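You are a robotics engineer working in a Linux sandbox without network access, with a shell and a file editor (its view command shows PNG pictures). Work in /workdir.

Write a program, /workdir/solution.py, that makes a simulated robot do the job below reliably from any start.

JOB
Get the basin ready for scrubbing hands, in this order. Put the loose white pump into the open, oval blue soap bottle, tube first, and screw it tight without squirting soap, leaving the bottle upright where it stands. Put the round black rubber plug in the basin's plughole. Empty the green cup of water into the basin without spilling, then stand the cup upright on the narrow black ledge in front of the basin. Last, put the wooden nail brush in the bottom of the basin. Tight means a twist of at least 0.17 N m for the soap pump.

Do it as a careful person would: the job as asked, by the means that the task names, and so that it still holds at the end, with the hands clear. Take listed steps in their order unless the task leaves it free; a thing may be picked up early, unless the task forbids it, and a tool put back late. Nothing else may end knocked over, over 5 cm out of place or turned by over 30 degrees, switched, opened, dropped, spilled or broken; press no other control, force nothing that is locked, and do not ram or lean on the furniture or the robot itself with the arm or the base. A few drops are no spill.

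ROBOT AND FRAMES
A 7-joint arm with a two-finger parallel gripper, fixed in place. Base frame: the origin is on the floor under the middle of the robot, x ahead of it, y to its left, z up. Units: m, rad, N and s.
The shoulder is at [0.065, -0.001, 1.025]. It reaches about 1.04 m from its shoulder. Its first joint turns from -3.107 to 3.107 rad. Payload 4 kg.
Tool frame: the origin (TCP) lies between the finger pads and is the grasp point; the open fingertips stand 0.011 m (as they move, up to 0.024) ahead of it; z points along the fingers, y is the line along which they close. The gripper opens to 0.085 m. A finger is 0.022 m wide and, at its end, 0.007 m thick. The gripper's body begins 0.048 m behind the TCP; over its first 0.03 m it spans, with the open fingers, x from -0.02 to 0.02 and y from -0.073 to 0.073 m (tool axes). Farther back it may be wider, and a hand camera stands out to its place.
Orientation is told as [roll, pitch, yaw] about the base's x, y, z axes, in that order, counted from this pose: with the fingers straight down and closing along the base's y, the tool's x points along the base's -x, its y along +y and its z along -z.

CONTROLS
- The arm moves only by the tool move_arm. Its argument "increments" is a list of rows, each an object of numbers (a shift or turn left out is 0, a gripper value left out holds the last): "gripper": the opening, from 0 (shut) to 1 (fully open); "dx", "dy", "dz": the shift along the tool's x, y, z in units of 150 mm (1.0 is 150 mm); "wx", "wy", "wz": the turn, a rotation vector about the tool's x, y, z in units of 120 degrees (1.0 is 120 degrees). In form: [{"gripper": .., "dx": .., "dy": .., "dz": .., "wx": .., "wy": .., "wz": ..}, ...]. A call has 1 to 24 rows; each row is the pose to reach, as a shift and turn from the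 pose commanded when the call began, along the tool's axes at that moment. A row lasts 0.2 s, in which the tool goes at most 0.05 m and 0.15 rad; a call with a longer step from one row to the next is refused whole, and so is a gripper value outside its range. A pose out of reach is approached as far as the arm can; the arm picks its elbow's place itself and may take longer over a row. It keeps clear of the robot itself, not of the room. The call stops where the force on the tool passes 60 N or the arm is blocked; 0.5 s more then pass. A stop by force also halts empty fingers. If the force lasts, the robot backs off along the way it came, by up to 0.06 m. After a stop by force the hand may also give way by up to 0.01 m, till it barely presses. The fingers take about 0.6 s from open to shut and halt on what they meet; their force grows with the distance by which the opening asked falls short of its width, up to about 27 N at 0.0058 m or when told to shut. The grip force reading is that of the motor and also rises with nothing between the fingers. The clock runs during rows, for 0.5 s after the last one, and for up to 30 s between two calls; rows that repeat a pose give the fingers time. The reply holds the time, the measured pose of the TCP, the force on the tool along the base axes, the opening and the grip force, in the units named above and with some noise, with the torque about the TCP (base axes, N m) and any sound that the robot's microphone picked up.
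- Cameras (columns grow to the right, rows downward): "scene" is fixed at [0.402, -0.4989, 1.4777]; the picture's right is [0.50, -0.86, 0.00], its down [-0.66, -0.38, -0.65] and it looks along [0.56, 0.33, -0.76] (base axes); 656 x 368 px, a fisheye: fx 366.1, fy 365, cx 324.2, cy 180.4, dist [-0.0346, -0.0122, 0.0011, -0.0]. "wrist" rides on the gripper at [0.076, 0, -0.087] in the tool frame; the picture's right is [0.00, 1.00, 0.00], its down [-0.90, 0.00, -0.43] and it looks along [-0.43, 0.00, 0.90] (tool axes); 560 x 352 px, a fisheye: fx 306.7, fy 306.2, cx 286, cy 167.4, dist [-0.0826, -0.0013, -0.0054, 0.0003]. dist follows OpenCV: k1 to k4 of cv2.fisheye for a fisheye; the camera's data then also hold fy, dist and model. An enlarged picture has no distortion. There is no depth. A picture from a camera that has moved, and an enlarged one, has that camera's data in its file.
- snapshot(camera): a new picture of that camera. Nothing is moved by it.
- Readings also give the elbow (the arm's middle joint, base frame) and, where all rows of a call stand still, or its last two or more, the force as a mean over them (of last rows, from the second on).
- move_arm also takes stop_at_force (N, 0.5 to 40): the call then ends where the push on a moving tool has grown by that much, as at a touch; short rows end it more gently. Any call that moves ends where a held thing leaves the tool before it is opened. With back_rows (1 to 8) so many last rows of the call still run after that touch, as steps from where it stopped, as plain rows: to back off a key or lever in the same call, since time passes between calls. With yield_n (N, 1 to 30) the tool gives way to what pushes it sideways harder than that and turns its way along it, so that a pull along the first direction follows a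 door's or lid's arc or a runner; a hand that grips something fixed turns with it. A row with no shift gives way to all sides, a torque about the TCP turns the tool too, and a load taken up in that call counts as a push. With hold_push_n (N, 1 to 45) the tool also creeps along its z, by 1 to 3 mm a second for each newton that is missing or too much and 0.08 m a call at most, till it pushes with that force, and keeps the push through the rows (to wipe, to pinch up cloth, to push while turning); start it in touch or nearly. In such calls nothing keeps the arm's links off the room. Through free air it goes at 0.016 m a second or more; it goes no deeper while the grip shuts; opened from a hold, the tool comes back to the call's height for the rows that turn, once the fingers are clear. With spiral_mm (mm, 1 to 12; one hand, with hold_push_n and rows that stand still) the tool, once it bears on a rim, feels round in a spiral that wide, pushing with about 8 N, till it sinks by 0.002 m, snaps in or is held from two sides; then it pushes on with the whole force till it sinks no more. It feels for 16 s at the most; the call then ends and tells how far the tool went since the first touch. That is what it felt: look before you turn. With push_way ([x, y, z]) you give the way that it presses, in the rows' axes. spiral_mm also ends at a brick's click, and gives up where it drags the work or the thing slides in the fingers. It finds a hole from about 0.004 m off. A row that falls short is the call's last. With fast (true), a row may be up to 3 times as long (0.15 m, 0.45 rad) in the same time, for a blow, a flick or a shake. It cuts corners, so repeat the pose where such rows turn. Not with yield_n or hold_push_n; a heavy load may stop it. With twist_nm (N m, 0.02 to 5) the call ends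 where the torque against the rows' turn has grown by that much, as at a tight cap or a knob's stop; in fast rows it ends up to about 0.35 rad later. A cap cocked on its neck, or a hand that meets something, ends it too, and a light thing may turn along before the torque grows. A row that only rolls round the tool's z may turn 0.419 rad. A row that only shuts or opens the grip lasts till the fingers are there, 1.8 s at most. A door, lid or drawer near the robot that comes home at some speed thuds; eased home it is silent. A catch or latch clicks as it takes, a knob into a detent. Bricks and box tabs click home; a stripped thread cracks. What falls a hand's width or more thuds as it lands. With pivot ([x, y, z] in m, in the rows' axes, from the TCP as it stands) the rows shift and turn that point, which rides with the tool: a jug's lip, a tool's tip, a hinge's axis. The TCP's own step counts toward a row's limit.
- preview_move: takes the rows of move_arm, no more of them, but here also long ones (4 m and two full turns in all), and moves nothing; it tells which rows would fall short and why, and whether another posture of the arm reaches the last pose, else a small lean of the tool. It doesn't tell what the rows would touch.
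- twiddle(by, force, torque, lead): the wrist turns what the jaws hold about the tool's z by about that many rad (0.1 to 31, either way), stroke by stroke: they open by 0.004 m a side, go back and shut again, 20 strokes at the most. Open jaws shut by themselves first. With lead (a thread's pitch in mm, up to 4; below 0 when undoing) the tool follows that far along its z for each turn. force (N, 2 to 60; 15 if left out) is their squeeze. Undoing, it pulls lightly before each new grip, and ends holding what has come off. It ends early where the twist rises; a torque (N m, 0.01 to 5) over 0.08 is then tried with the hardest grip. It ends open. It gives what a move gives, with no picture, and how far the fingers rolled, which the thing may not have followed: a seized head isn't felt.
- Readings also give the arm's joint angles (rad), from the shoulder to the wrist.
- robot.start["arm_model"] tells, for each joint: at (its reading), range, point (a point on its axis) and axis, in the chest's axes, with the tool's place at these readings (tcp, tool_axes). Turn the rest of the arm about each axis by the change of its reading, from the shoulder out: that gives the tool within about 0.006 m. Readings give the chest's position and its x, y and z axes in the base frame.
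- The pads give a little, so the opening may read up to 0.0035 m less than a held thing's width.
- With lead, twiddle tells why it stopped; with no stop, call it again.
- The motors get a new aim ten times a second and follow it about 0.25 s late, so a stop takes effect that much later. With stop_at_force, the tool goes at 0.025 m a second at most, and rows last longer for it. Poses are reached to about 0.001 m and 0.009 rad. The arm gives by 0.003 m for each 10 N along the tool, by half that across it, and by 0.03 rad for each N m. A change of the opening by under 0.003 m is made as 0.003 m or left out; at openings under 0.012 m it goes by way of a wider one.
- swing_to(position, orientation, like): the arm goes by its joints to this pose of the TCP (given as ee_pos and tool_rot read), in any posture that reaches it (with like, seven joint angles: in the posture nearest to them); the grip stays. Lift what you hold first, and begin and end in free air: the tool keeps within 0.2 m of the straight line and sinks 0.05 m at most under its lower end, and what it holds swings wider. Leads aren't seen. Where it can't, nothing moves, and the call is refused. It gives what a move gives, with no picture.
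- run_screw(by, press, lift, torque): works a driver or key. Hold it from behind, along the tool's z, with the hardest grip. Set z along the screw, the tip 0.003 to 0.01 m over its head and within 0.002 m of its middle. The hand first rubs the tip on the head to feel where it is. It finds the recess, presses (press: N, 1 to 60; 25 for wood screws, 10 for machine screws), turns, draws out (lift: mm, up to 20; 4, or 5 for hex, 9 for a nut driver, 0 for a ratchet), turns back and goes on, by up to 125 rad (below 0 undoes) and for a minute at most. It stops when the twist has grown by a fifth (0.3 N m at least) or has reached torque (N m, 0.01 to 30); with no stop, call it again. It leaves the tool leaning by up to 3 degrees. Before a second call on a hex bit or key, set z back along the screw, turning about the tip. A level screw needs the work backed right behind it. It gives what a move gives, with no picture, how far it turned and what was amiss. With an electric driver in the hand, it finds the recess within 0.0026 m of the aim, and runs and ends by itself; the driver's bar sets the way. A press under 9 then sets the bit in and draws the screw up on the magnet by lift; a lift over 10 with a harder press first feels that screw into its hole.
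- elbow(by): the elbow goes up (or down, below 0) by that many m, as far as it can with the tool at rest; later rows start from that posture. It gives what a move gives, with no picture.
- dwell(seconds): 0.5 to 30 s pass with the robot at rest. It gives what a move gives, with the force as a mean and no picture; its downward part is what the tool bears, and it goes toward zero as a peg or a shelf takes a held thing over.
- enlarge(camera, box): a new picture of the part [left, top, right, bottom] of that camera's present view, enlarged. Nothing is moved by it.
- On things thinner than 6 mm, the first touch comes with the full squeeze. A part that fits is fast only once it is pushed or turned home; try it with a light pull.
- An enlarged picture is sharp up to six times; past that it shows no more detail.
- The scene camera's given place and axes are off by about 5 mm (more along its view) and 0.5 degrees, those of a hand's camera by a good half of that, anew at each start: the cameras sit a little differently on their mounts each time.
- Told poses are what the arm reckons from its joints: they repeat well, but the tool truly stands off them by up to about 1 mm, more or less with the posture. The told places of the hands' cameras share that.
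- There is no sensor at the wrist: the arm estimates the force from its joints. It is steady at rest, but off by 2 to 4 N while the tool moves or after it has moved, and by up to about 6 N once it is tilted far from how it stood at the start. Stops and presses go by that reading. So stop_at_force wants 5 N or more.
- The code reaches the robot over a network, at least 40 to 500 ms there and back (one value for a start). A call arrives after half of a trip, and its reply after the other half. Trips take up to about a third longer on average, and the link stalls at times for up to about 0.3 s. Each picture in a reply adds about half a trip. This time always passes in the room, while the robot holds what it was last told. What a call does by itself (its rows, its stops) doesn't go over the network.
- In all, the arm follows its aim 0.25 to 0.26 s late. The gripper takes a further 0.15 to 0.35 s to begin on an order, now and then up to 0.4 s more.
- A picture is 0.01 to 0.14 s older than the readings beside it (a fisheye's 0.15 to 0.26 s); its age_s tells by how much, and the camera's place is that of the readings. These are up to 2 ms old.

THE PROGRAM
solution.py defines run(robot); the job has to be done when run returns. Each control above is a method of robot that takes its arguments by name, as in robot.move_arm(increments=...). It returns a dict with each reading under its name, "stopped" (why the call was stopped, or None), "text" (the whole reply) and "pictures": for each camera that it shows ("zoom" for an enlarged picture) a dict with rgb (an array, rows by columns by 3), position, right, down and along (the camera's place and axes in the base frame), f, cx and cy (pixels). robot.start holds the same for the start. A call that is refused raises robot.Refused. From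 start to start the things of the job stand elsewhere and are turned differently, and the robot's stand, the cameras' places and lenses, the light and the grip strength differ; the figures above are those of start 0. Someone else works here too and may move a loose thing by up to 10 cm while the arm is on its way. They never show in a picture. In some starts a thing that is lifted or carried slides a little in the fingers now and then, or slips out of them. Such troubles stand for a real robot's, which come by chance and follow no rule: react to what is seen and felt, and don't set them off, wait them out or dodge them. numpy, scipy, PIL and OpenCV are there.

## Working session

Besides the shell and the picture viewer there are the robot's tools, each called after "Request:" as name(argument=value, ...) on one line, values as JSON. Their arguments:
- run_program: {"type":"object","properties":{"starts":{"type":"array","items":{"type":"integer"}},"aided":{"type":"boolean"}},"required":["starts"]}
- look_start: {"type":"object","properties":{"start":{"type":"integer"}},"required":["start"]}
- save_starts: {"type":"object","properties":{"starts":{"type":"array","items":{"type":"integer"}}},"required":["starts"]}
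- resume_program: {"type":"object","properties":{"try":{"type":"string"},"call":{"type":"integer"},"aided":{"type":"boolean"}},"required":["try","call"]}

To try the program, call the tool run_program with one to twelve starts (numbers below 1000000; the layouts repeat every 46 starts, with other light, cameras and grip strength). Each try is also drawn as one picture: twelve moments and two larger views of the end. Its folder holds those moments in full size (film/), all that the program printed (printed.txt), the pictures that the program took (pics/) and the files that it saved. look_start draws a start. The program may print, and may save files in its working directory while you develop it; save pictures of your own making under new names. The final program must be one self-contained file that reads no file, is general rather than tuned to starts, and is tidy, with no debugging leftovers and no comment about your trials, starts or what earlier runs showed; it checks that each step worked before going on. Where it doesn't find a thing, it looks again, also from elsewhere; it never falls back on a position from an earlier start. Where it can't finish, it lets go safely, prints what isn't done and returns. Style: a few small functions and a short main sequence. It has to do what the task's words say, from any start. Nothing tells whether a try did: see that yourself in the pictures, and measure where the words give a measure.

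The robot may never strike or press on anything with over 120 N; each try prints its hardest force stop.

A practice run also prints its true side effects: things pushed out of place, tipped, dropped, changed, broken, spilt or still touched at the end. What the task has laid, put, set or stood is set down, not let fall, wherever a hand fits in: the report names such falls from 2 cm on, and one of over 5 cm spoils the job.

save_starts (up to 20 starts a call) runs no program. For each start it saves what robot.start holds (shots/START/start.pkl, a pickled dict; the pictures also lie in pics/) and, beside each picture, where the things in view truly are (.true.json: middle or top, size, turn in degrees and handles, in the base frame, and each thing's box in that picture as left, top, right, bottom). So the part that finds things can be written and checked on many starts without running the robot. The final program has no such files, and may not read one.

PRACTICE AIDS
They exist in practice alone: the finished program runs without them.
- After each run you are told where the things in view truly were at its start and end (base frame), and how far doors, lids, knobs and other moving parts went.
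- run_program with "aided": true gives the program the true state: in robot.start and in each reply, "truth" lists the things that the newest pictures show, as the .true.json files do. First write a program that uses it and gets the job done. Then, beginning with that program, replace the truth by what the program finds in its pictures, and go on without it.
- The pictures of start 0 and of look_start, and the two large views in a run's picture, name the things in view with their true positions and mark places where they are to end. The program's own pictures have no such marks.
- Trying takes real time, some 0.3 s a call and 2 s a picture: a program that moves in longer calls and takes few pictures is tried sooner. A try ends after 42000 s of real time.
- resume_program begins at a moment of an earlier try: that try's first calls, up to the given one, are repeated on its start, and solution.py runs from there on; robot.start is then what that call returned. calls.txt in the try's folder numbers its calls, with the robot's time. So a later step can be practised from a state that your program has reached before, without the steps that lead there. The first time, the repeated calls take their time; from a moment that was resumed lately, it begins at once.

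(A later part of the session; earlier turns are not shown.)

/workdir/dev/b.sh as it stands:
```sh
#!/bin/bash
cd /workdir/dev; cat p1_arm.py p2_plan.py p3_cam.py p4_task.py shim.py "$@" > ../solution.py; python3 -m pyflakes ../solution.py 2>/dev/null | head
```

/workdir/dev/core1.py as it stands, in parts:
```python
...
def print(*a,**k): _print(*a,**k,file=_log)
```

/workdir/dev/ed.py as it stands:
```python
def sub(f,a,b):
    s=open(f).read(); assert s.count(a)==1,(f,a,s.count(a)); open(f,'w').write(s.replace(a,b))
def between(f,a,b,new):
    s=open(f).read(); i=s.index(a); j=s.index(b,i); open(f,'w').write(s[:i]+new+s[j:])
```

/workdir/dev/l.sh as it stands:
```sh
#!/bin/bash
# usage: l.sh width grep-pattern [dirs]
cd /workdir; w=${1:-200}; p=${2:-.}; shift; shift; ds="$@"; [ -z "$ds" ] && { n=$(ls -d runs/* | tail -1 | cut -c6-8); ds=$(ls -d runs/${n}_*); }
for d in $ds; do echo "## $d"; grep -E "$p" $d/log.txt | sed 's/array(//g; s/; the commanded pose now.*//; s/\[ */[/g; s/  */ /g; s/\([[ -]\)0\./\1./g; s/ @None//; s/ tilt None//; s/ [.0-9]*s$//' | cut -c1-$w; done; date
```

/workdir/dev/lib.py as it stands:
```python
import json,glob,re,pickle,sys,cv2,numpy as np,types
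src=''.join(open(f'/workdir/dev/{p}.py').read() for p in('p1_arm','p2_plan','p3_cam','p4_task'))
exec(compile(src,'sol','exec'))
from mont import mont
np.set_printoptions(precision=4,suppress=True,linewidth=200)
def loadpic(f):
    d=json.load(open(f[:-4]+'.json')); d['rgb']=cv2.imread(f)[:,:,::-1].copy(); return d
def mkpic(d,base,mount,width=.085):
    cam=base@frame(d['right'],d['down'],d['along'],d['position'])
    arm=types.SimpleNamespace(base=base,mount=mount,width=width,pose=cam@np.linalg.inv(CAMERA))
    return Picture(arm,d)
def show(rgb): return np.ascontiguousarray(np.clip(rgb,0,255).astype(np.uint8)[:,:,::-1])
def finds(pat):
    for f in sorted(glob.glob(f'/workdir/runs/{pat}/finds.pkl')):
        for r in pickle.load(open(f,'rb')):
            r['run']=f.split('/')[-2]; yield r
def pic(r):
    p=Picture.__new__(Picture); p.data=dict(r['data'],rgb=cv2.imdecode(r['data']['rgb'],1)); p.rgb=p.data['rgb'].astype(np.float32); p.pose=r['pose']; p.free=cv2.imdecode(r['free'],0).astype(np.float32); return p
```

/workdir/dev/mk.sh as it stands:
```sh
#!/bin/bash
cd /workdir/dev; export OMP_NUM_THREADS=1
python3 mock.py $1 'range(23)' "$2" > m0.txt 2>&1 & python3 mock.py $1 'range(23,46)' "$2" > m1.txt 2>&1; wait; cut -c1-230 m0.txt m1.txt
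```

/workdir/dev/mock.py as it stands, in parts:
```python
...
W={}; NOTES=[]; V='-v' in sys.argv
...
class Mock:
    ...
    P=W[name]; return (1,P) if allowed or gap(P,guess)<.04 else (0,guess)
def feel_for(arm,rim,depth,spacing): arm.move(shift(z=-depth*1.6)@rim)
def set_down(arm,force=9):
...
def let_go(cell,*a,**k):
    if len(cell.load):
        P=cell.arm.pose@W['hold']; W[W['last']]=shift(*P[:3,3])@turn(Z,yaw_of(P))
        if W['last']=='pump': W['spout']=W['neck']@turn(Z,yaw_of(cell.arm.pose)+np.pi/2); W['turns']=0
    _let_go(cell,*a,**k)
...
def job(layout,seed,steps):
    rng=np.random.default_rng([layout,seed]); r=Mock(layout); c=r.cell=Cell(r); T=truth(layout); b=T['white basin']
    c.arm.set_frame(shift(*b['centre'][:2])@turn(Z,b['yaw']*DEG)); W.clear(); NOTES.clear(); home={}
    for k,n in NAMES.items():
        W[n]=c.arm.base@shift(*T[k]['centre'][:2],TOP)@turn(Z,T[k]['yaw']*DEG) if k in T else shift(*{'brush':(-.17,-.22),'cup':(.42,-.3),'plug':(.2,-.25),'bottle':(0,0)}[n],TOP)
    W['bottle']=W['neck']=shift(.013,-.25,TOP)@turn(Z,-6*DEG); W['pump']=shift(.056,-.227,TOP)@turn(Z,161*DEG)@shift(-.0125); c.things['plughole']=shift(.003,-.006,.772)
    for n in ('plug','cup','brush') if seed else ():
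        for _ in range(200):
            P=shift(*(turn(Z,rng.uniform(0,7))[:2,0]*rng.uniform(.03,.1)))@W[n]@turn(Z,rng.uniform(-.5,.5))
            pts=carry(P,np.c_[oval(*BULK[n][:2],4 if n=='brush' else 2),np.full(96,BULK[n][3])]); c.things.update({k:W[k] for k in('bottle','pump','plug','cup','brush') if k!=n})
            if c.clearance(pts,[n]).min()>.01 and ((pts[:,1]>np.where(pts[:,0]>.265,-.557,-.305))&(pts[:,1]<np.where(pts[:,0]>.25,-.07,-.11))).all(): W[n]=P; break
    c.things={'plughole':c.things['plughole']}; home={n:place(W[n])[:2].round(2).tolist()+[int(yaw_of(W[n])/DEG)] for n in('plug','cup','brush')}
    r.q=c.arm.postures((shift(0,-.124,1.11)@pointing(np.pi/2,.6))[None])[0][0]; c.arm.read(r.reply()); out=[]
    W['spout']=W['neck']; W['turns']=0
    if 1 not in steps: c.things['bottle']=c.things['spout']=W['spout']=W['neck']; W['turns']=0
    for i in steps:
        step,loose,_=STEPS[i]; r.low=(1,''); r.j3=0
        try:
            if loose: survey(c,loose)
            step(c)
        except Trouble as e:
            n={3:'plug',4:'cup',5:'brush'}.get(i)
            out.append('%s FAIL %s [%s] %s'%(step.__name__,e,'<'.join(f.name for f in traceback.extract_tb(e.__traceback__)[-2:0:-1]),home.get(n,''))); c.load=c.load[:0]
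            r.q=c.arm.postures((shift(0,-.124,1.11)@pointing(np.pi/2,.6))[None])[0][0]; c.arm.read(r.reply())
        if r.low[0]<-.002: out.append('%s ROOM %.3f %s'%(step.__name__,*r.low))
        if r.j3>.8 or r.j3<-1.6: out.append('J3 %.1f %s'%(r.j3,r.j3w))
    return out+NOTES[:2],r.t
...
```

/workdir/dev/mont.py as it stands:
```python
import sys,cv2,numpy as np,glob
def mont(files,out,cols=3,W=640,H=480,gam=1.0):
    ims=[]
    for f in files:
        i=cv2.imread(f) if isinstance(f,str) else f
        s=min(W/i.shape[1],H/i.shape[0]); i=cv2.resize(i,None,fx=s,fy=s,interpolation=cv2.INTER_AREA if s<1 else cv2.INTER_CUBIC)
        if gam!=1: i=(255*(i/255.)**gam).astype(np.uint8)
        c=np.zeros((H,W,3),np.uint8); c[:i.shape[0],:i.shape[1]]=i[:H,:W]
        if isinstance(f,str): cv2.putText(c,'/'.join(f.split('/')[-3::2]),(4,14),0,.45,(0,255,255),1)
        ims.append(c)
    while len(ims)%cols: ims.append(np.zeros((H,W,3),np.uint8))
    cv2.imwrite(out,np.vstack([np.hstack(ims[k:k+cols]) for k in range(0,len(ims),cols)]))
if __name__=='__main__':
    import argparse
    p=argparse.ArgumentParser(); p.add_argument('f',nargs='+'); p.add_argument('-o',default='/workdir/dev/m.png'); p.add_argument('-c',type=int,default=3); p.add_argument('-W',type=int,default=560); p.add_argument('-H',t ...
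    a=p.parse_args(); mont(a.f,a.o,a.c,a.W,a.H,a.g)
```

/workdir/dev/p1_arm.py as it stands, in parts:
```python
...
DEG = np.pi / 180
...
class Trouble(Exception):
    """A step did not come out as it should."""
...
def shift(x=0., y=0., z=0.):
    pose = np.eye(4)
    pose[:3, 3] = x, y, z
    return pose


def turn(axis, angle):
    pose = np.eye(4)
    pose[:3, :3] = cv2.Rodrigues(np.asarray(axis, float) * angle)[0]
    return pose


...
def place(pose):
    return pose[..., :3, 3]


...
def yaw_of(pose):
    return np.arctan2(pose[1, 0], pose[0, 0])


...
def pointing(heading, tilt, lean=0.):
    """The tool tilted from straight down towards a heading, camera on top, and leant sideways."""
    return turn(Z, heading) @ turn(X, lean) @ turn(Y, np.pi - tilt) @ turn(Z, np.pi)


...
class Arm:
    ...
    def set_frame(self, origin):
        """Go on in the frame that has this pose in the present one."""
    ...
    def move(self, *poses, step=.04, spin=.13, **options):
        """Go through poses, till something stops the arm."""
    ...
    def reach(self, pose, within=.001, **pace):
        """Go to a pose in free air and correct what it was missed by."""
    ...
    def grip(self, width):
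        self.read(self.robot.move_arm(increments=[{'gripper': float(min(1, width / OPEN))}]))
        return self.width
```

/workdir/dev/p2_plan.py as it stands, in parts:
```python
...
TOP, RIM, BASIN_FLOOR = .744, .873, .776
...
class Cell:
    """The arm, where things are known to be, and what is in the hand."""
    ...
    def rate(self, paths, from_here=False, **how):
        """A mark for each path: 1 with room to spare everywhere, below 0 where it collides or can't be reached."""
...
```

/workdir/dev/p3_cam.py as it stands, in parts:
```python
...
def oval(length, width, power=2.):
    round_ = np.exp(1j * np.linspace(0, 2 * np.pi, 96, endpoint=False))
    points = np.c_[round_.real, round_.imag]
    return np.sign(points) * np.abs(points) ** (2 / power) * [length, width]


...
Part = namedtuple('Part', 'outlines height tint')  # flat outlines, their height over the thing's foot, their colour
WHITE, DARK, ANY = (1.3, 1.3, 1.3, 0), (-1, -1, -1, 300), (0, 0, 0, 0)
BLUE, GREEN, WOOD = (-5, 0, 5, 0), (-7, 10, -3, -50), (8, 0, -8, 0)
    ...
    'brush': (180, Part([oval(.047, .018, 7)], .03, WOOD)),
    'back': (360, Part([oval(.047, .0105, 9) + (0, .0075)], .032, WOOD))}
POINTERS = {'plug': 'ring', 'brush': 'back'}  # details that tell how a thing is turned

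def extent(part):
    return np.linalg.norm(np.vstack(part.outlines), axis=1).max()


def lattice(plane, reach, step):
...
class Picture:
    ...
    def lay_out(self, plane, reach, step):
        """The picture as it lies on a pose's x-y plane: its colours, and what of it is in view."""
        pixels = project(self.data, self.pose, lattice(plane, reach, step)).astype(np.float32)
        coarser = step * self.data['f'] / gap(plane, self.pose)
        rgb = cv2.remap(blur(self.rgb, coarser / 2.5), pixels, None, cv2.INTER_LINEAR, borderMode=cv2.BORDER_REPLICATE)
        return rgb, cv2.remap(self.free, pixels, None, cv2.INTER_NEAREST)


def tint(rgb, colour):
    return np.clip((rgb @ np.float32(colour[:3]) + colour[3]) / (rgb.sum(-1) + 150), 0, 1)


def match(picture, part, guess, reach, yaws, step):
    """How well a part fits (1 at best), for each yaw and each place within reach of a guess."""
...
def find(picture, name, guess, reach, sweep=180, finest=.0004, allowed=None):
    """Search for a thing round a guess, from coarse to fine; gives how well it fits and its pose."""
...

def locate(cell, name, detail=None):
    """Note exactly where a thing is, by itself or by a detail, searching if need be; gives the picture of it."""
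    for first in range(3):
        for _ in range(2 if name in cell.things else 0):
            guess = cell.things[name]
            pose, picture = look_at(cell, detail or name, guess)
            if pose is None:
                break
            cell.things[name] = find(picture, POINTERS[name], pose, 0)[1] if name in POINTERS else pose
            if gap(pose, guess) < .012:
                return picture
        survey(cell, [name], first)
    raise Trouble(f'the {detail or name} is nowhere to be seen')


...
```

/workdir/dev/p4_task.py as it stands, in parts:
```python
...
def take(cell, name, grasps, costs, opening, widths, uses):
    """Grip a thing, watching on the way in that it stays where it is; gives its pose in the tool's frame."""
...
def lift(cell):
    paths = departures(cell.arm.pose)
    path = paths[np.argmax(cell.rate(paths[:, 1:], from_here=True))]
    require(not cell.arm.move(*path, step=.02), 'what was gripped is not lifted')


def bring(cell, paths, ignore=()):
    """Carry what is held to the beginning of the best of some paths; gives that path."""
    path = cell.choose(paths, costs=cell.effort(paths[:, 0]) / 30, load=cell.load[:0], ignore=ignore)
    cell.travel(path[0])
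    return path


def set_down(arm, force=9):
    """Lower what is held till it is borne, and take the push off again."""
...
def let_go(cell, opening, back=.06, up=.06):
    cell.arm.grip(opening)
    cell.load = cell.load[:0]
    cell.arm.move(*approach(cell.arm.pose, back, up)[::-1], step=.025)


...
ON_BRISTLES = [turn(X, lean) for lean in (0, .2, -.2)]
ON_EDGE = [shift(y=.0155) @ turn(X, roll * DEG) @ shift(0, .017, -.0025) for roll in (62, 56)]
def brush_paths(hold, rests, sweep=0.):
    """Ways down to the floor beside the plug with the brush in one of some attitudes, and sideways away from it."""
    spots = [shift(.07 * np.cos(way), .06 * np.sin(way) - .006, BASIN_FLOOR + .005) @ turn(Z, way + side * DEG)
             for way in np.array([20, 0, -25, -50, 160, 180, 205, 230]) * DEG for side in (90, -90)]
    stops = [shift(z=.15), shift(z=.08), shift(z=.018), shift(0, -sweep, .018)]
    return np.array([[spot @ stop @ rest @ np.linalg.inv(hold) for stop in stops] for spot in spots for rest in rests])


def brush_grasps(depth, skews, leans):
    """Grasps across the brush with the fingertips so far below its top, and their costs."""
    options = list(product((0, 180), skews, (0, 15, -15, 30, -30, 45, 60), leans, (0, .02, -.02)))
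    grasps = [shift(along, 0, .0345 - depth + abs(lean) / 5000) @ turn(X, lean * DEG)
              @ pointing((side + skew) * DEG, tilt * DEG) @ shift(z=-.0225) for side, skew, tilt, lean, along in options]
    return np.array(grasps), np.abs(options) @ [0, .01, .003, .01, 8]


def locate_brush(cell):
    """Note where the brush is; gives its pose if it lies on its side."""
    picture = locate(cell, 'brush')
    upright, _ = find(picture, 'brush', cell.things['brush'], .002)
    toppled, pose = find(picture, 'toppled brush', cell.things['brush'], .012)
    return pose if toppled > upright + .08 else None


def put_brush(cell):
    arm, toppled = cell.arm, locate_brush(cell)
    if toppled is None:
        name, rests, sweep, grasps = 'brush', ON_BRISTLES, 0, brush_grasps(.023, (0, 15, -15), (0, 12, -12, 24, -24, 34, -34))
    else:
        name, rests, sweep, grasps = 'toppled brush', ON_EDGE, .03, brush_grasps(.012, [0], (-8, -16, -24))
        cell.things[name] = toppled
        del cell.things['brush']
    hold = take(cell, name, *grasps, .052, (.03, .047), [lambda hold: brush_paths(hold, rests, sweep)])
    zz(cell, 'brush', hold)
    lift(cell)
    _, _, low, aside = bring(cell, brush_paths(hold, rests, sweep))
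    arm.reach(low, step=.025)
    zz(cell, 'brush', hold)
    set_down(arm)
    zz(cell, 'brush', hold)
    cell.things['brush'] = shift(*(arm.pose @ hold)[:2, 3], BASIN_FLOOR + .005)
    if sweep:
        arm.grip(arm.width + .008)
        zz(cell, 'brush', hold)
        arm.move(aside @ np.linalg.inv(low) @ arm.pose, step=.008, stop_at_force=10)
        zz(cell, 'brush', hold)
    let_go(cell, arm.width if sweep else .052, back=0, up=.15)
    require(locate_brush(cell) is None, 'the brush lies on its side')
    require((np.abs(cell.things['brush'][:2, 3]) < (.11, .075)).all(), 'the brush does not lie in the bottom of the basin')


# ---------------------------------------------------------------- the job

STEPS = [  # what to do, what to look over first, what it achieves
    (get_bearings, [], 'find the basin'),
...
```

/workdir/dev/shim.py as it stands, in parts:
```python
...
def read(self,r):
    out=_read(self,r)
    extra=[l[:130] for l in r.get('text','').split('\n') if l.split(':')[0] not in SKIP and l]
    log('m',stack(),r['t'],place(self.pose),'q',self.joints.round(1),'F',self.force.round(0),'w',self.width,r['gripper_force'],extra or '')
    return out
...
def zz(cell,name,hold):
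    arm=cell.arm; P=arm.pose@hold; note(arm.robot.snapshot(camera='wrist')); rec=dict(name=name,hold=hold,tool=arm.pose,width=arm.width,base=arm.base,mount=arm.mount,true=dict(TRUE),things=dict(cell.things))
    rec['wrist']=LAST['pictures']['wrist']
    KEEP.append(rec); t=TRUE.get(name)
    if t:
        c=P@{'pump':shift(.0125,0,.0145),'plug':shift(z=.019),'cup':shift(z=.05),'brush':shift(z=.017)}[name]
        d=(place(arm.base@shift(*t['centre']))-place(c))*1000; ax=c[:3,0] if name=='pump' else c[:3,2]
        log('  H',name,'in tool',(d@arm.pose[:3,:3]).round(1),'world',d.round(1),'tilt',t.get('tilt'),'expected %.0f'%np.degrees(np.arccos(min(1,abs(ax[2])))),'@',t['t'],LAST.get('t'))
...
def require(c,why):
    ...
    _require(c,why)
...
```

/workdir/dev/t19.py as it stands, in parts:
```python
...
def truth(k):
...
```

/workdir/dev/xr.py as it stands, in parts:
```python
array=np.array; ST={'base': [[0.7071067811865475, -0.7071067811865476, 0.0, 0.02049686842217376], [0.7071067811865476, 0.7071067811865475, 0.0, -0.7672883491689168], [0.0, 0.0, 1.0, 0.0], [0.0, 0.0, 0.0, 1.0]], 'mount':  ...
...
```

```bash
cd /workdir/dev && python3 - <<'E'
from ed import *
between('p3_cam.py',"    'back': (360,","\n\n\ndef extent","""    'back': (180, Part([oval(.047, .0105, 9)], .032, WOOD))}
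BRISTLES = Part([oval(.002, .005, 20) + (x, -.0105) for x in np.linspace(-.035, .035, 10)], .03, ANY)""")
sub('p3_cam.py',"""            cell.things[name] = find(picture, POINTERS[name], pose, 0)[1] if name in POINTERS else pose
""","""            cell.things[name] = orient(picture, name, pose)
""")
sub('p3_cam.py','''def locate(cell, name, detail=None):''','''def toppled(picture, brush):
    """The brush's pose with its bristles towards -y if it lies on its side, else None."""
    _, back = find(picture, 'back', brush, .014)
    sides = [back @ turn(Z, side) @ shift(y=-.007) for side in (0, np.pi)]
    marks = [match(picture, BRISTLES, side, np.array([0, 4]), [0], .0005).max() for side in sides]
    return sides[np.argmax(marks)] if max(marks) > .25 else None


def orient(picture, name, pose):
    """Turn a thing's pose by a telling detail: the plug's ring, the bristles of a toppled brush."""
    if name == 'plug':
        return find(picture, 'ring', pose, 0)[1]
    on_side = toppled(picture, pose) if name == 'brush' else None
    return pose if on_side is None else on_side


def locate(cell, name, detail=None):''')
between('p4_task.py','def locate_brush(cell):','    zz(cell, \'brush\', hold)\n    lift','''def brush_is_upright(cell):
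    return toppled(locate(cell, 'brush'), cell.things['brush']) is None


def put_brush(cell):
    arm = cell.arm
    if brush_is_upright(cell):
        rests, sweep, grasps = ON_BRISTLES, 0, brush_grasps(.023, (0, 15, -15), (0, 12, -12, 24, -24, 34, -34))
    else:
        rests, sweep, grasps = ON_EDGE, .03, brush_grasps(.012, [0], (-8, -16, -24))
    hold = take(cell, 'brush', *grasps, .052, (.03, .047), [lambda hold: brush_paths(hold, rests, sweep)])
''')
sub('p4_task.py',"require(locate_brush(cell) is None, ","require(brush_is_upright(cell), ")
E
cat > t42.py <<'E'
from lib import *
rows=[]
for r in finds('0[34][0-9]*'):
    f=r['finds'][0]
    if not r['where'].startswith('look_at') or 'brush' not in f['name'] or f['true'] is None: continue
    p=pic(r); m0,B=find(p,'brush',shift(*place(f['guess'])),.03,finest=.0002)
    _, back = find(p, 'back', B, .014)
    sides = [back @ turn(Z, side) @ shift(y=-.007) for side in (0, np.pi)]
    marks = [match(p, BRISTLES, side, np.array([0, 4]), [0], .0005).max() for side in sides]; P=sides[np.argmax(marks)]
    rows.append((max(marks),'%.2f'%min(marks),r['run'],r['where'][-9:],'z %.3f'%f['true'][2,3],'whole %.2f'%m0,'err %.1f'%(np.hypot(*(place(P)-place(f['true']))[:2])*1000),'yaw %.0f'%(yaw_of(P)/DEG)))
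rows.sort()
for i,r in enumerate(rows):
    if i%8==0 or .08<r[0]<.36: print('%.2f'%r[0],*r[1:])
E
python3 t42.py; ./b.sh xr.py
```

```text
-0.01 -0.01 030_start202 put_brush z 0.797 whole 0.93 err 0.6 yaw -63
0.06 0.04 030_start201 ke<put_br z 0.761 whole 0.79 err 11.9 yaw 160
0.09 -0.12 030_start201 ke<put_br z 0.761 whole 0.79 err 16.3 yaw -21
0.10 0.07 034_start213 ke<put_br z 0.761 whole 0.49 err 1.0 yaw -85
0.10 0.09 034_start216 ke<put_br z 0.761 whole 0.83 err 0.3 yaw -171
0.10 -0.11 034_start214 ke<put_br z 0.761 whole 0.83 err 14.3 yaw -28
0.10 0.05 037_start212 ke<put_br z 0.761 whole 0.89 err 0.6 yaw 152
0.10 0.03 030_start201 ke<put_br z 0.761 whole 0.79 err 11.9 yaw 158
0.10 0.10 034_start200 put_brush z 0.798 whole 0.83 err 0.7 yaw 152
0.11 0.10 037_start212 put_brush z 0.798 whole 0.81 err 1.3 yaw 135
0.11 0.04 034_start213 ke<put_br z 0.761 whole 0.71 err 14.0 yaw -85
0.11 -0.06 037_start212 put_brush z 0.798 whole 0.82 err 12.8 yaw -44
0.11 0.06 037_start200 ke<put_br z 0.761 whole 0.83 err 13.6 yaw 147
0.11 0.08 034_start200 ke<put_br z 0.761 whole 0.82 err 13.6 yaw 147
0.12 -0.12 034_start213 ke<put_br z 0.761 whole 0.79 err 14.2 yaw -84
0.12 -0.11 037_start213 ke<put_br z 0.761 whole 0.76 err 14.1 yaw -95
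0.13 0.03 034_start200 ke<put_br z 0.761 whole 0.84 err 16.0 yaw -46
0.13 -0.07 037_start213 ke<put_br z 0.761 whole 0.78 err 14.0 yaw -84
0.13 -0.12 034_start201 ke<put_br z 0.761 whole 0.78 err 16.2 yaw -21
0.13 -0.09 037_start201 ke<put_br z 0.761 whole 0.80 err 16.3 yaw -21
0.13 0.10 030_start202 ke<put_br z 0.761 whole 0.78 err 15.3 yaw 114
0.14 0.02 034_start214 put_brush z 0.797 whole 0.77 err 14.3 yaw 30
0.14 -0.04 030_start205 ke<put_br z 0.761 whole 0.83 err 14.0 yaw -28
0.14 0.03 034_start214 put_brush z 0.797 whole 0.61 err 13.5 yaw -150
0.14 0.00 039_start200 put_brush z 0.799 whole 0.51 err 1.6 yaw 82
0.15 0.03 034_start215 ke<put_br z 0.761 whole 0.85 err 14.2 yaw 103
0.15 0.09 030_start204 ke<put_br z 0.761 whole 0.76 err 14.9 yaw 78
0.15 -0.06 030_start205 ke<put_br z 0.761 whole 0.84 err 14.0 yaw -28
0.15 0.04 034_start205 put_brush z 0.798 whole 0.73 err 14.5 yaw 59
0.15 -0.04 030_start205 ke<put_br z 0.761 whole 0.87 err 13.9 yaw -28
0.15 -0.05 034_start205 ke<put_br z 0.761 whole 0.86 err 13.7 yaw -28
0.16 -0.05 030_start205 ke<put_br z 0.761 whole 0.83 err 13.9 yaw -28
0.17 0.02 034_start200 put_brush z 0.798 whole 0.73 err 14.1 yaw 152
0.18 0.03 041_start200 roll_test z 0.799 whole 0.48 err 2.2 yaw 85
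0.18 0.04 040_start200 roll_test z 0.799 whole 0.47 err 2.4 yaw 85
0.20 0.02 040_start200 roll_test z 0.799 whole 0.47 err 1.5 yaw 85
0.22 0.08 037_start200 ke<put_br z 0.762 whole 0.42 err 2.1 yaw 77
0.23 0.10 037_start200 ke<put_br z 0.762 whole 0.41 err 2.3 yaw 77
0.23 0.08 037_start200 ke<put_br z 0.762 whole 0.42 err 2.3 yaw 77
0.24 0.09 037_start200 ke<put_br z 0.762 whole 0.42 err 2.0 yaw 77
0.24 0.08 037_start200 ke<put_br z 0.762 whole 0.43 err 1.8 yaw 77
0.24 0.07 037_start200 ke<put_br z 0.762 whole 0.43 err 2.1 yaw 77
0.25 0.06 042_start200 ke<put_br z 0.761 whole 0.53 err 1.0 yaw 77
0.25 0.06 039_start200 ke<put_br z 0.762 whole 0.43 err 2.1 yaw 77
0.25 0.18 042_start200 ke<put_br z 0.762 whole 0.43 err 2.1 yaw 77
0.25 0.09 042_start200 cate_brus z 0.762 whole 0.43 err 2.1 yaw 77
0.26 0.12 042_start200 ke<put_br z 0.761 whole 0.54 err 2.4 yaw 77
0.26 0.08 042_start200 cate_brus z 0.761 whole 0.52 err 1.2 yaw 77
0.26 0.05 042_start200 cate_brus z 0.761 whole 0.52 err 1.1 yaw 77
0.26 0.09 037_start200 ke<put_br z 0.762 whole 0.40 err 1.8 yaw 77
0.27 0.08 042_start200 ke<put_br z 0.761 whole 0.53 err 2.7 yaw 76
0.27 0.08 037_start200 ke<put_br z 0.762 whole 0.43 err 2.0 yaw 77
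0.27 0.02 034_start201 put_brush z 0.799 whole 0.48 err 0.5 yaw -64
0.29 0.09 037_start200 ke<put_br z 0.762 whole 0.41 err 2.2 yaw 77
0.29 0.09 042_start200 ke<put_br z 0.761 whole 0.52 err 2.5 yaw 77
0.29 0.06 042_start200 cate_brus z 0.761 whole 0.52 err 1.0 yaw 77
0.29 0.10 042_start200 ke<put_br z 0.761 whole 0.54 err 1.7 yaw 77
0.30 0.09 042_start200 ke<put_br z 0.761 whole 0.52 err 1.4 yaw 77
0.30 0.07 042_start200 ke<put_br z 0.762 whole 0.42 err 1.8 yaw 77
0.31 0.05 042_start200 ke<put_br z 0.761 whole 0.52 err 1.0 yaw 77
0.34 0.06 041_start200 roll_test z 0.797 whole 0.42 err 0.9 yaw 77
0.35 0.07 042_start200 ke<put_br z 0.761 whole 0.52 err 0.6 yaw 77
0.35 0.10 042_start200 ke<put_br z 0.761 whole 0.52 err 1.6 yaw 77
```

Request:
resume_program(try="037_start200", call=351, aided=true)

```text
start 200: the program ran to its end; ended at 822 s after 131 calls; force stops 0; side effects: nail brush tipped; picture: runs/043_start200/film.png
truly, at the start (base frame, m): blue soap bottle middle [0.36, 0.37, 0.805], turned -51.0 degrees; rubber basin plug middle [0.464, 0.245, 0.763], turned 143.0 degrees; plughole top [0.525, 0.55, 0.772], turned -45.0 degrees; plastic cup middle [0.581, -0.065, 0.794], turned 120.0 degrees; white basin middle [0.527, 0.556, 0.808], turned -45.0 degrees; basin ledge top [0.355, 0.383, 0.744], turned -45.0 degrees; nail brush middle [0.269, 0.51, 0.761], turned -78.0 degrees; basin top [0.527, 0.556, 0.78], turned -45.0 degrees
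truly, at the end (base frame, m): blue soap bottle middle [0.352, 0.377, 0.805], turned -59.0 degrees; rubber basin plug middle [0.525, 0.55, 0.791], turned 101.0 degrees; plughole top [0.525, 0.55, 0.772], turned -45.0 degrees; plastic cup middle [0.498, 0.243, 0.794], turned 160.0 degrees; white basin middle [0.527, 0.556, 0.808], turned -45.0 degrees; basin ledge top [0.355, 0.383, 0.744], turned -45.0 degrees; nail brush middle [0.47, 0.616, 0.799], turned -145.0 degrees; basin top [0.527, 0.556, 0.78], turned -45.0 degrees; tap knob middle [0.603, 0.626, 1.034], turned to 0.0 degrees (shut 0.0, open 90.0); soap pump head middle [0.351, 0.385, 0.895], slid to -0.0 (shut 0.0, open 0.011); soap pump middle [0.352, 0.377, 0.813], turned -178.0 degrees
truly, parts that move: soap pump head slides from 0 (shut) to 11 (open) mm: -0 at the start, -0 to -0 on the way, -0 at the end; tap knob turns from 0 (shut) to 90 (open) degrees: 0 at the start, 0 to 0 on the way, 0 at the end; spare pump head slides from 0 (shut) to 11 (open) mm: -0 at the start, -0 to -0 on the way, -0 at the end
put_brush: there is no way to take the brush
put_brush: the brush lies on its side
put_brush: the brush lies on its side
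put_brush: there is no way to take the brush
Not done: put the brush in the basin
```

```bash
cd /workdir/dev && ./l.sh 170 '^  H|^m [a-z_<]*put_br|FAIL|Error|^  f|!!' | grep -v 'look_at<loc' | head -50
```

```text
## runs/043_start200
 f survey brush .63 [-.1648 -.3 ] 78 off 314.9 err [-3.5 2.7] 1 z .762 tilt 90
 f toppled<orient<locate<brus back .64 [-.1699 -.3018] 77 off 7.9 err [-8.6 .9] 0 z .762 tilt 90
 f toppled<brush_is_upright<p back .64 [-.1698 -.3019] 77 off 6.9 err [-8.6 .9] 0 z .762 tilt 90
 f toppled<orient<locate<take back .67 [-.1698 -.3019] 77 off 7.9 err [-8.6 .8] 0 z .762 tilt 90
!! there is no way to take the brush plan_grasp<take<put_brush
 f survey brush .59 [-.1628 -.3 ] 78 off 312.9 err [-1.5 2.7] 1 z .762 tilt 90
 f toppled<orient<locate<brus back .66 [-.1699 -.3021] 77 off 7.9 err [-8.7 .6] 0 z .762 tilt 90
 f toppled<brush_is_upright<p back .67 [-.1698 -.3021] 77 off 6.9 err [-8.6 .6] 0 z .762 tilt 90
 f toppled<orient<locate<take back .66 [-.1699 -.3022] 77 off 7.9 err [-8.7 .6] 0 z .762 tilt 90
m swing<travel<take<put_brus 639.5 [-.1468 -.3072 .8985] q [1.1 .5 . 1.8 -.3 .8 -.4] F [-2. 1. .] w .0848 .0 
m grip<take<put_brush 641.0 [-.1467 -.3073 .8984] q [1.1 .5 . 1.8 -.3 .8 -.4] F [-2. 1. .] w .0521 .0 
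 f still_there<take<put_brush brush .71 [-.1624 -.3008] 77 off 3.0 err [-1.2 1.9] 0 z .762 tilt 90
m take<put_brush 644.2 [-.1459 -.3077 .8381] q [1.1 .6 -. 1.9 -.3 .6 -.3] F [-2. . 2.] w .0521 .0 
 f still_there<take<put_brush brush .68 [-.1624 -.3008] 77 off 3.0 err [-1.2 1.9] 0 z .762 tilt 90
m take<put_brush 646.3 [-.1526 -.3058 .8093] q [1.1 .6 -. 1.9 -.3 .5 -.3] F [-2. 1. 1.] w .0521 .0 
 f still_there<take<put_brush brush .64 [-.1628 -.3027] 77 off 1.0 err [-1.6 -. ] 0 z .762 tilt 90
m take<put_brush 648.5 [-.1581 -.305 .7805] q [1.1 .7 -.1 1.9 -.3 .4 -.3] F [-2. 2. 2.] w .0521 .0 
m grip<take<put_brush 650.2 [-.1583 -.3047 .7805] q [1.1 .7 -.1 1.9 -.3 .4 -.3] F [-3. 1. 1.] w .0339 25.7 
 H brush in tool [1.1 .2 -. ] world [.4 1. -. ] tilt 78 expected 0 @ None None
m lift<put_brush 652.8 [-.1464 -.3075 .9495] q [1.1 .4 . 1.7 -.2 .9 -.4] F [-1. 1. -2.] w .0339 25.9 
m reach<travel<bring<put_bru 655.3 [.075 -.0362 .9641] q [.6 .9 . .8 -.4 1.4 -.2] F [-2. 1. -.] w .0339 25.4 
m reach<put_brush 657.1 [.075 -.0365 .835 ] q [.6 1. . 1. -.5 1.1 -. ] F [-1. -1. 1.] w .0339 25.2 
m reach<put_brush 658.0 [.0736 -.0364 .833 ] q [.6 1. . 1. -.5 1.1 -. ] F [-2. . 1.] w .0339 25.5 
m reach<put_brush 659.0 [.0749 -.0366 .834 ] q [.6 1. . 1. -.5 1.1 -. ] F [-2. 1. -1.] w .0339 25.8 
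 H brush in tool [1.8 .8 -.5] world [1.6 1.3 .2] tilt 66 expected 11 @ None None
m press<set_down<put_brush 661.6 [.0744 -.0359 .8194] q [.6 1. . 1. -.5 1.1 -. ] F [-2. -1. 8.] w .0339 25.2 
m press<set_down<put_brush 663.1 [.0746 -.0366 .82 ] q [.6 1. . 1. -.5 1.1 -. ] F [-2. 2. 1.] w .0339 25.4 
 H brush in tool [1. .3 -1.4] world [1.2 .6 1.2] tilt 67 expected 11 @ None None
m grip<let_go<put_brush 664.5 [.0744 -.0366 .8209] q [.6 1. . 1. -.5 1.1 -. ] F [-2. 2. 2.] w .0521 .0 
m let_go<put_brush 666.5 [.0751 -.0371 .971 ] q [.6 .9 . .7 -.4 1.4 -.2] F [-3. 1. 1.] w .0521 .1 
 f toppled<orient<locate<brus back .73 [.0491 -.0197] 63 off 7.7 err [-7.5 4.4] 0 z .798 tilt 93
 f toppled<brush_is_upright<p back .73 [.0492 -.0197] 63 off 6.9 err [-7.4 4.4] 0 z .798 tilt 93
!! the brush lies on its side put_brush
 f survey brush .40 [.1039 -.316 ] 0 off 46.5 err [47.3 -291.9] -63 z .798 tilt 93
 f survey brush .36 [.3986 -.5586] 0 off 351.6 err [342. -534.5] -63 z .798 tilt 93
 f survey brush .36 [-.0284 -.1416] 0 off 245.4 err [-85. -117.5] -63 z .798 tilt 93
 f survey brush .37 [.1179 -.1396] 12 off 173.4 err [61.4 -115.5] -51 z .798 tilt 93
 f survey brush .62 [.0561 -.0241] 60 off 61.1 err [-.4 .1] -3 z .798 tilt 93
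 f toppled<orient<locate<brus back .85 [.0481 -.0209] 63 off 7.4 err [-8.5 3.3] 0 z .798 tilt 93
 f toppled<brush_is_upright<p back .86 [.0482 -.0209] 63 off 6.9 err [-8.4 3.2] 0 z .798 tilt 93
 f toppled<orient<locate<take back .86 [.0481 -.0207] 63 off 7.4 err [-8.5 3.4] 0 z .798 tilt 93
m swing<travel<take<put_brus 718.7 [.0444 -.0203 .9386] q [.9 1. -.1 .7 .3 1.3 2.5] F [. -. .] w .0848 .0 
m grip<take<put_brush 720.0 [.0442 -.0202 .9389] q [.9 1. -.1 .7 .3 1.4 2.5] F [. . .] w .0521 .0 
 f still_there<take<put_brush brush .58 [.0574 -.0232] 63 off 2.8 err [.8 .9] 0 z .798 tilt 93
m take<put_brush 723.3 [.0445 -.0199 .8789] q [.9 1. -. .8 .3 1.2 2.5] F [-2. -. 2.] w .0521 .2 
 f still_there<take<put_brush brush .54 [.0583 -.0214] 63 off 4.5 err [1.7 2.7] 0 z .798 tilt 93
m take<put_brush 725.3 [.0518 -.0156 .8505] q [.9 1. -. .8 .3 1.1 2.4] F [-2. 1. 1.] w .0521 .1 
 f still_there<take<put_brush brush .57 [.0592 -.0197] 63 off 6.3 err [2.7 4.5] 0 z .798 tilt 93
m take<put_brush 727.4 [.0583 -.0104 .8217] q [.9 1.1 -. .8 .3 1.1 2.5] F [-1. . 1.] w .0521 .1 
```

```bash
cd /workdir/dev && cat > t42.py <<'E'
from lib import *
rows=[]
for r in finds('0[34][0-9]*'):
    f=r['finds'][0]
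    if not r['where'].startswith('look_at') or 'brush' not in f['name'] or f['true'] is None: continue
    p=pic(r); m0,B=find(p,'brush',shift(*place(f['guess'])),.03,finest=.0002)
    rgb,_=p.lay_out(B@shift(z=.032),(60,70),.0005)
    wood=tint(rgb,WOOD).mean(1); rows_=np.flatnonzero(wood>(wood.max()+wood.min())/2); 
    grain=np.abs(np.diff(rgb.sum(-1),axis=1)).mean(1)
    lo,hi=rows_[0],rows_[-1]; a,b=grain[max(lo-20,0):lo].mean(),grain[hi:hi+20].mean(); c=grain[lo+4:hi-4].mean()
    side=1 if a>b else -1
    P=B@shift(y=((lo+hi)/2-70)*.0005)@turn(Z,0 if side>0 else np.pi)@shift(y=-.006)
    rows.append((len(rows_)/2,'%.1f'%((hi-lo)/2),'grain %.1f %.1f wood %.1f'%(max(a,b),min(a,b),c),r['run'],r['where'][-9:],'z %.3f'%f['true'][2,3],'whole %.2f'%m0,'err %.1f'%(np.hypot(*(place(P)-place(f['true']))[:2])*1000),'yaw %.0f'%(yaw_of(P)/DEG)))
rows.sort()
for i,r in enumerate(rows):
    if i%6==0 or 27<r[0]<34.5 or i==len(rows)-1: print('%.1f'%r[0],*r[1:])
E
python3 t42.py 2>&1 | cut -c1-120
```

```text
19.5 19.0 grain 17.2 2.7 wood 3.3 034_start201 put_brush z 0.799 whole 0.48 err 1.1 yaw -64
20.0 19.5 grain 39.4 2.6 wood 2.4 037_start200 ke<put_br z 0.762 whole 0.41 err 2.2 yaw 77
20.5 20.0 grain 39.7 2.5 wood 2.5 037_start200 ke<put_br z 0.762 whole 0.43 err 2.0 yaw 77
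20.5 20.0 grain 84.0 4.4 wood 3.2 043_start200 ke<put_br z 0.762 whole 0.44 err 2.3 yaw 77
21.0 20.5 grain 92.4 4.8 wood 3.5 042_start200 ke<put_br z 0.762 whole 0.42 err 2.3 yaw 77
24.0 23.5 grain 79.3 4.1 wood 3.4 042_start200 cate_brus z 0.761 whole 0.52 err 0.9 yaw 77
25.0 24.5 grain 75.4 4.1 wood 3.1 042_start200 ke<put_br z 0.761 whole 0.54 err 1.1 yaw 77
26.0 25.5 grain 72.3 4.8 wood 3.0 042_start200 ke<put_br z 0.761 whole 0.53 err 1.5 yaw 77
35.5 35.0 grain 2.3 2.2 wood 3.0 034_start200 ke<put_br z 0.761 whole 0.82 err 6.9 yaw -33
35.5 35.0 grain 3.9 2.5 wood 2.6 034_start216 put_brush z 0.799 whole 0.83 err 6.6 yaw 140
35.5 35.0 grain 4.9 3.1 wood 3.3 034_start214 put_brush z 0.797 whole 0.77 err 6.1 yaw -150
36.0 35.5 grain 2.4 2.2 wood 2.8 030_start201 ke<put_br z 0.761 whole 0.78 err 3.8 yaw 158
36.0 35.5 grain 3.1 2.5 wood 2.7 030_start205 ke<put_br z 0.761 whole 0.83 err 6.3 yaw 152
36.5 36.0 grain 2.7 1.2 wood 1.7 037_start213 ke<put_br z 0.761 whole 0.78 err 7.0 yaw 96
36.5 36.0 grain 4.4 3.8 wood 4.9 034_start214 ke<put_br z 0.761 whole 0.83 err 6.4 yaw -28
36.5 36.0 grain 5.1 3.2 wood 3.0 034_start214 put_brush z 0.797 whole 0.61 err 5.1 yaw -150
```

```bash
cd /workdir/dev && python3 - <<'E'
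from ed import *
between('p3_cam.py',",\n    'back': (180,","\n\n\ndef extent","}")
between('p3_cam.py','def toppled(picture, brush):','\n\n\ndef orient','''def toppled(picture, brush):
    """The brush's pose, bristles towards -y, if it lies on its side and so shows less of its wood; else None."""
    rgb, _ = picture.lay_out(brush @ shift(z=.032), (60, 90), .0005)
    wood, grain = tint(rgb, WOOD).mean(1), np.abs(np.diff(rgb.sum(-1))).mean(1)
    first, last = np.flatnonzero(wood >= (wood.max() + wood.min()) / 2)[[0, -1]]
    flipped = grain[last:last + 20].sum() > grain[first - 20:first].sum()
    middle = brush @ shift(y=((first + last) / 2 - 90) * .0005)
    return middle @ turn(Z, np.pi * flipped) @ shift(y=-.007) if last - first < 61 else None''')
sub('mock.py',"def feel_for(arm","toppled=lambda p,b: b if W['top'] else None\ndef feel_for(arm")
sub('mock.py',"        if W['last']=='pump': W['spout']","        if W['last']=='brush': W['top']=0\n        if W['last']=='pump': W['spout']")
sub('mock.py',"    W['spout']=W['neck']; W['turns']=0\n    if 1","    W['spout']=W['neck']; W['turns']=0; W['top']=seed>=100\n    if seed>=100: W['brush']=W['brush']@turn(Z,np.pi*(seed%2))\n    if 3 not in steps: c.things['plug']=c.things['plughole']\n    if 4 not in steps and 3 not in steps: c.things['cup']=shift(.19,-.245,TOP)\n    if 1")
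E
sed -n '/^def toppled/,/^def locate/p' p3_cam.py | head -22; time ./mk.sh 5 '[100,101]' | cut -c1-150 | awk '{k=$4" "$5" "$6" "$7" "$8" "$9; n[k]++} END{for(k in n) print n[k],k}' | sort -rn | head
```

```text
def toppled(picture, brush):
    """The brush's pose, bristles towards -y, if it lies on its side and so shows less of its wood; else None."""
    rgb, _ = picture.lay_out(brush @ shift(z=.032), (60, 90), .0005)
    wood, grain = tint(rgb, WOOD).mean(1), np.abs(np.diff(rgb.sum(-1))).mean(1)
    first, last = np.flatnonzero(wood >= (wood.max() + wood.min()) / 2)[[0, -1]]
    flipped = grain[last:last + 20].sum() > grain[first - 20:first].sum()
    middle = brush @ shift(y=((first + last) / 2 - 90) * .0005)
    return middle @ turn(Z, np.pi * flipped) @ shift(y=-.007) if last - first < 61 else None


def orient(picture, name, pose):
    """Turn a thing's pose by a telling detail: the plug's ring, the bristles of a toppled brush."""
    if name == 'plug':
        return find(picture, 'ring', pose, 0)[1]
    on_side = toppled(picture, pose) if name == 'brush' else None
    return pose if on_side is None else on_side


def locate(cell, name, detail=None):
40 FAIL there is no way to
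8 ROOM -0.002 put_brush   
5 ROOM -0.005 put_brush   
5 ROOM -0.004 put_brush   
4 ROOM -0.003 put_brush   
3 ROOM -0.009 put_brush   
1 time 25    
1 time 24    
1 ROOM -0.007 put_brush   
1 ROOM -0.003 reach<travel<bring<put_brush   
real	0m27.704s
user	0m54.320s
sys	0m0.236s
```

```bash
cd /workdir/dev && grep -h FAIL m0.txt m1.txt | cut -d' ' -f1,2,12- | cut -c1-80 | head -8; cat > t43.py <<'E'
import sys; sys.argv=sys.argv[:1]
exec(open('mock.py').read().split("if __name__")[0])
def setup(layout):
    r=Mock(layout); c=r.cell=Cell(r); b=truth(layout)['white basin']; c.arm.set_frame(shift(*b['centre'][:2])@turn(Z,b['yaw']*DEG)); c.things={'plug':shift(.003,-.006,.772),'bottle':shift(.013,-.25,TOP),'spout':shift(.013,-.25,TOP),'cup':shift(.19,-.245,TOP)}; return c
for layout in (0,16,29):
    c=setup(layout)
    for side in (0,180):
      for lean in (-8,-16,-24,-32):
        out=[]
        for tilt in (-30,-15,0,15,30,45):
            g=shift(0,0,.0345-.012+abs(lean)/5000)@turn(X,lean*DEG)@pointing(side*DEG,tilt*DEG)@shift(z=-.0225)
            P=brush_paths(np.linalg.inv(g),ON_EDGE,.03); m=c.rate(P,width=.04); out.append('%.2f(%d)'%(m.max(),m.argmax()))
        print(layout,side,lean,*out)
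E
python3 t43.py
```

```text
0 100 brush [plan_grasp<take<take<put_brush] [-0.18, -0.21, 55]
1 100 brush [plan_grasp<take<take<put_brush] [-0.17, -0.23, -14]
7 100 brush [plan_grasp<take<take<put_brush] [-0.2, -0.19, -39]
8 100 brush [plan_grasp<take<take<put_brush] [-0.07, -0.21, 22]
11 100 brush [plan_grasp<take<take<put_brush] [-0.14, -0.22, 109]
14 100 brush [plan_grasp<take<take<put_brush] [-0.19, -0.19, -29]
17 100 brush [plan_grasp<take<take<put_brush] [-0.18, -0.24, 0]
18 100 brush [plan_grasp<take<take<put_brush] [-0.2, -0.19, -45]
0 0 -8 -0.06(7) 0.12(9) 0.47(9) 0.43(9) 0.32(5) 0.06(23)
0 0 -16 0.35(13) 0.16(13) 0.91(9) 0.80(9) 0.56(5) 0.26(1)
0 0 -24 0.52(13) 0.49(13) 1.00(9) 1.00(9) 0.87(5) 0.67(5)
0 0 -32 0.47(12) 1.00(13) 1.00(8) 1.00(5) 0.99(5) 0.83(1)
0 180 -8 0.06(27) 0.13(5) 0.27(9) -0.11(3) -0.06(3) -0.03(7)
0 180 -16 0.36(1) 0.42(5) 0.24(8) -0.06(7) -0.05(7) 0.00(7)
0 180 -24 0.66(1) 0.60(5) -0.01(13) 0.12(13) 0.34(13) -0.08(7)
0 180 -32 0.95(1) 0.58(4) 0.60(13) 0.72(13) 0.44(12) 0.05(7)
16 0 -8 -0.06(7) 0.12(9) 0.47(9) 0.43(9) 0.32(5) 0.06(23)
16 0 -16 0.35(13) 0.16(13) 0.91(9) 0.80(9) 0.56(5) 0.26(1)
16 0 -24 0.52(13) 0.49(13) 1.00(9) 1.00(9) 0.87(5) 0.67(5)
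16 0 -32 0.47(12) 1.00(13) 1.00(8) 1.00(5) 0.99(5) 0.83(1)
16 180 -8 0.06(27) 0.13(5) 0.27(9) -0.11(3) -0.06(3) -0.03(7)
16 180 -16 0.36(1) 0.42(5) 0.24(8) -0.06(7) -0.05(7) 0.00(7)
16 180 -24 0.66(1) 0.60(5) -0.01(13) 0.12(13) 0.34(13) -0.08(7)
16 180 -32 0.95(1) 0.57(4) 0.60(13) 0.72(13) 0.44(12) 0.05(7)
29 0 -8 -0.06(7) 0.12(9) 0.47(9) 0.43(9) 0.32(5) 0.06(23)
29 0 -16 0.35(13) 0.27(9) 0.91(9) 0.80(9) 0.56(5) 0.26(1)
29 0 -24 0.52(13) 0.49(13) 1.00(9) 0.92(9) 0.87(5) 0.67(5)
29 0 -32 0.47(12) 1.00(13) 1.00(8) 1.00(5) 0.95(1) 0.83(1)
29 180 -8 0.06(27) 0.13(5) 0.27(9) -0.11(3) -0.06(3) -0.03(7)
29 180 -16 0.36(1) 0.42(5) 0.20(8) -0.06(7) -0.05(7) 0.00(7)
29 180 -24 0.66(1) 0.50(5) 0.04(19) 0.23(13) 0.38(25) -0.08(7)
29 180 -32 0.95(1) 0.46(4) 0.60(13) 0.87(13) 0.54(25) 0.05(7)
```

```bash
cd /workdir/dev && python3 - <<'E'
from ed import *
between('p4_task.py','def brush_is_upright(cell):','\n\n# ---------------------------------------------------------------- the job','''def move_brush(cell, grasps, costs, rests, sweep=0.):
    arm = cell.arm
    hold = take(cell, 'brush', grasps, costs, .052, (.03, .047), [lambda hold: brush_paths(hold, rests, sweep)])
    zz(cell, 'brush', hold)
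    lift(cell)
    _, _, low, aside = bring(cell, brush_paths(hold, rests, sweep))
    arm.reach(low, within=.002, step=.025)
    zz(cell, 'brush', hold)
    set_down(arm)
    zz(cell, 'brush', hold)
    cell.things['brush'] = shift(*(arm.pose @ hold)[:2, 3], BASIN_FLOOR + .005)
    if sweep:
        arm.grip(arm.width + .008)
        zz(cell, 'brush', hold)
        arm.move(aside @ np.linalg.inv(low) @ arm.pose, step=.008, stop_at_force=10)
        zz(cell, 'brush', hold)
    let_go(cell, arm.width if sweep else .052, back=0, up=.15)


def put_brush(cell):
    """Put the brush in the basin; if it lies on its side, stand it on an edge from which it tips onto its bristles."""
    move_brush(cell, *brush_grasps(.023, (0, 15, -15), (0, 12, -12, 24, -24, 34, -34)), ON_BRISTLES)
    for _ in range(3):
        if toppled(locate(cell, 'brush'), cell.things['brush']) is None:
            require((np.abs(cell.things['brush'][:2, 3]) < (.11, .075)).all(), 'the brush is not in the bottom of the basin')
            return
        move_brush(cell, *brush_grasps(.012, [0], (-16, -24, -32)), ON_EDGE, sweep=.03)
    raise Trouble('the brush stays on its side')
''')
sub('mock.py',"W['top']=0\n","W['top']=max(0,W['top']-1)\n")
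sub('mock.py',"W['top']=seed>=100","W['top']=2*(seed>=100)")
E
./mk.sh 5 '[100,101]' | cut -c1-150 | awk '{k=$4" "$5" "$6" "$7" "$8" "$9; n[k]++} END{for(k in n) print n[k],k}' | sort -rn | head; grep -h FAIL m0.txt m1.txt | cut -c1-150 | head -5; ./b.sh xr.py
```

```text
7 FAIL there is no way to
3 ROOM -0.005 reach<travel<go_over<look_at   
2 ROOM -0.009 reach<travel<take<take   
2 ROOM -0.007 move_brush<put_brush   
2 FAIL there is no clear way
1 time 60    
1 time 59    
1 ROOM -0.007 reach<travel<bring<move_brush   
1 ROOM -0.004 reach<travel<bring<move_brush   
1 ROOM -0.003 reach<travel<take<take   
11 100 put_brush FAIL there is no way to take the brush [plan_grasp<take<take<move_brush<put_brush] [-0.14, -0.22, 109]
14 100 put_brush FAIL there is no way to take the brush [plan_grasp<take<take<move_brush<put_brush] [-0.19, -0.19, -29]
4 101 put_brush FAIL there is no way to take the brush [plan_grasp<take<take<move_brush<put_brush] [-0.14, -0.23, -142]
22 101 put_brush FAIL there is no clear way [detour<travel<bring<move_brush<put_brush] [-0.15, -0.19, 154] | put_brush ROOM -0.038 lift<move_brush<put
26 100 put_brush FAIL there is no way to take the brush [plan_grasp<take<take<move_brush<put_brush] [-0.19, -0.22, 108]
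```

Request:
resume_program(try="037_start200", call=351, aided=true)

```text
start 200: the program ran to its end; ended at 716 s after 71 calls; force stops 0; side effects: none; picture: runs/044_start200/film.png
truly, at the start (base frame, m): blue soap bottle middle [0.36, 0.37, 0.805], turned -51.0 degrees; rubber basin plug middle [0.464, 0.245, 0.763], turned 143.0 degrees; plughole top [0.525, 0.55, 0.772], turned -45.0 degrees; plastic cup middle [0.581, -0.065, 0.794], turned 120.0 degrees; white basin middle [0.527, 0.556, 0.808], turned -45.0 degrees; basin ledge top [0.355, 0.383, 0.744], turned -45.0 degrees; nail brush middle [0.269, 0.51, 0.761], turned -78.0 degrees; basin top [0.527, 0.556, 0.78], turned -45.0 degrees
truly, at the end (base frame, m): blue soap bottle middle [0.352, 0.377, 0.805], turned -59.0 degrees; rubber basin plug middle [0.525, 0.55, 0.791], turned 101.0 degrees; plughole top [0.525, 0.55, 0.772], turned -45.0 degrees; plastic cup middle [0.498, 0.243, 0.794], turned 160.0 degrees; white basin middle [0.527, 0.556, 0.808], turned -45.0 degrees; basin ledge top [0.355, 0.383, 0.744], turned -45.0 degrees; nail brush middle [0.552, 0.493, 0.798], turned -162.0 degrees; basin top [0.527, 0.556, 0.78], turned -45.0 degrees; soap pump head middle [0.351, 0.385, 0.895], slid to -0.0 (shut 0.0, open 0.011); soap pump middle [0.352, 0.377, 0.813], turned -178.0 degrees; tap knob middle [0.603, 0.626, 1.034], turned to 0.0 degrees (shut 0.0, open 90.0)
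truly, parts that move: soap pump head slides from 0 (shut) to 11 (open) mm: -0 at the start, -0 to -0 on the way, -0 at the end; tap knob turns from 0 (shut) to 90 (open) degrees: 0 at the start, 0 to 0 on the way, 0 at the end
```

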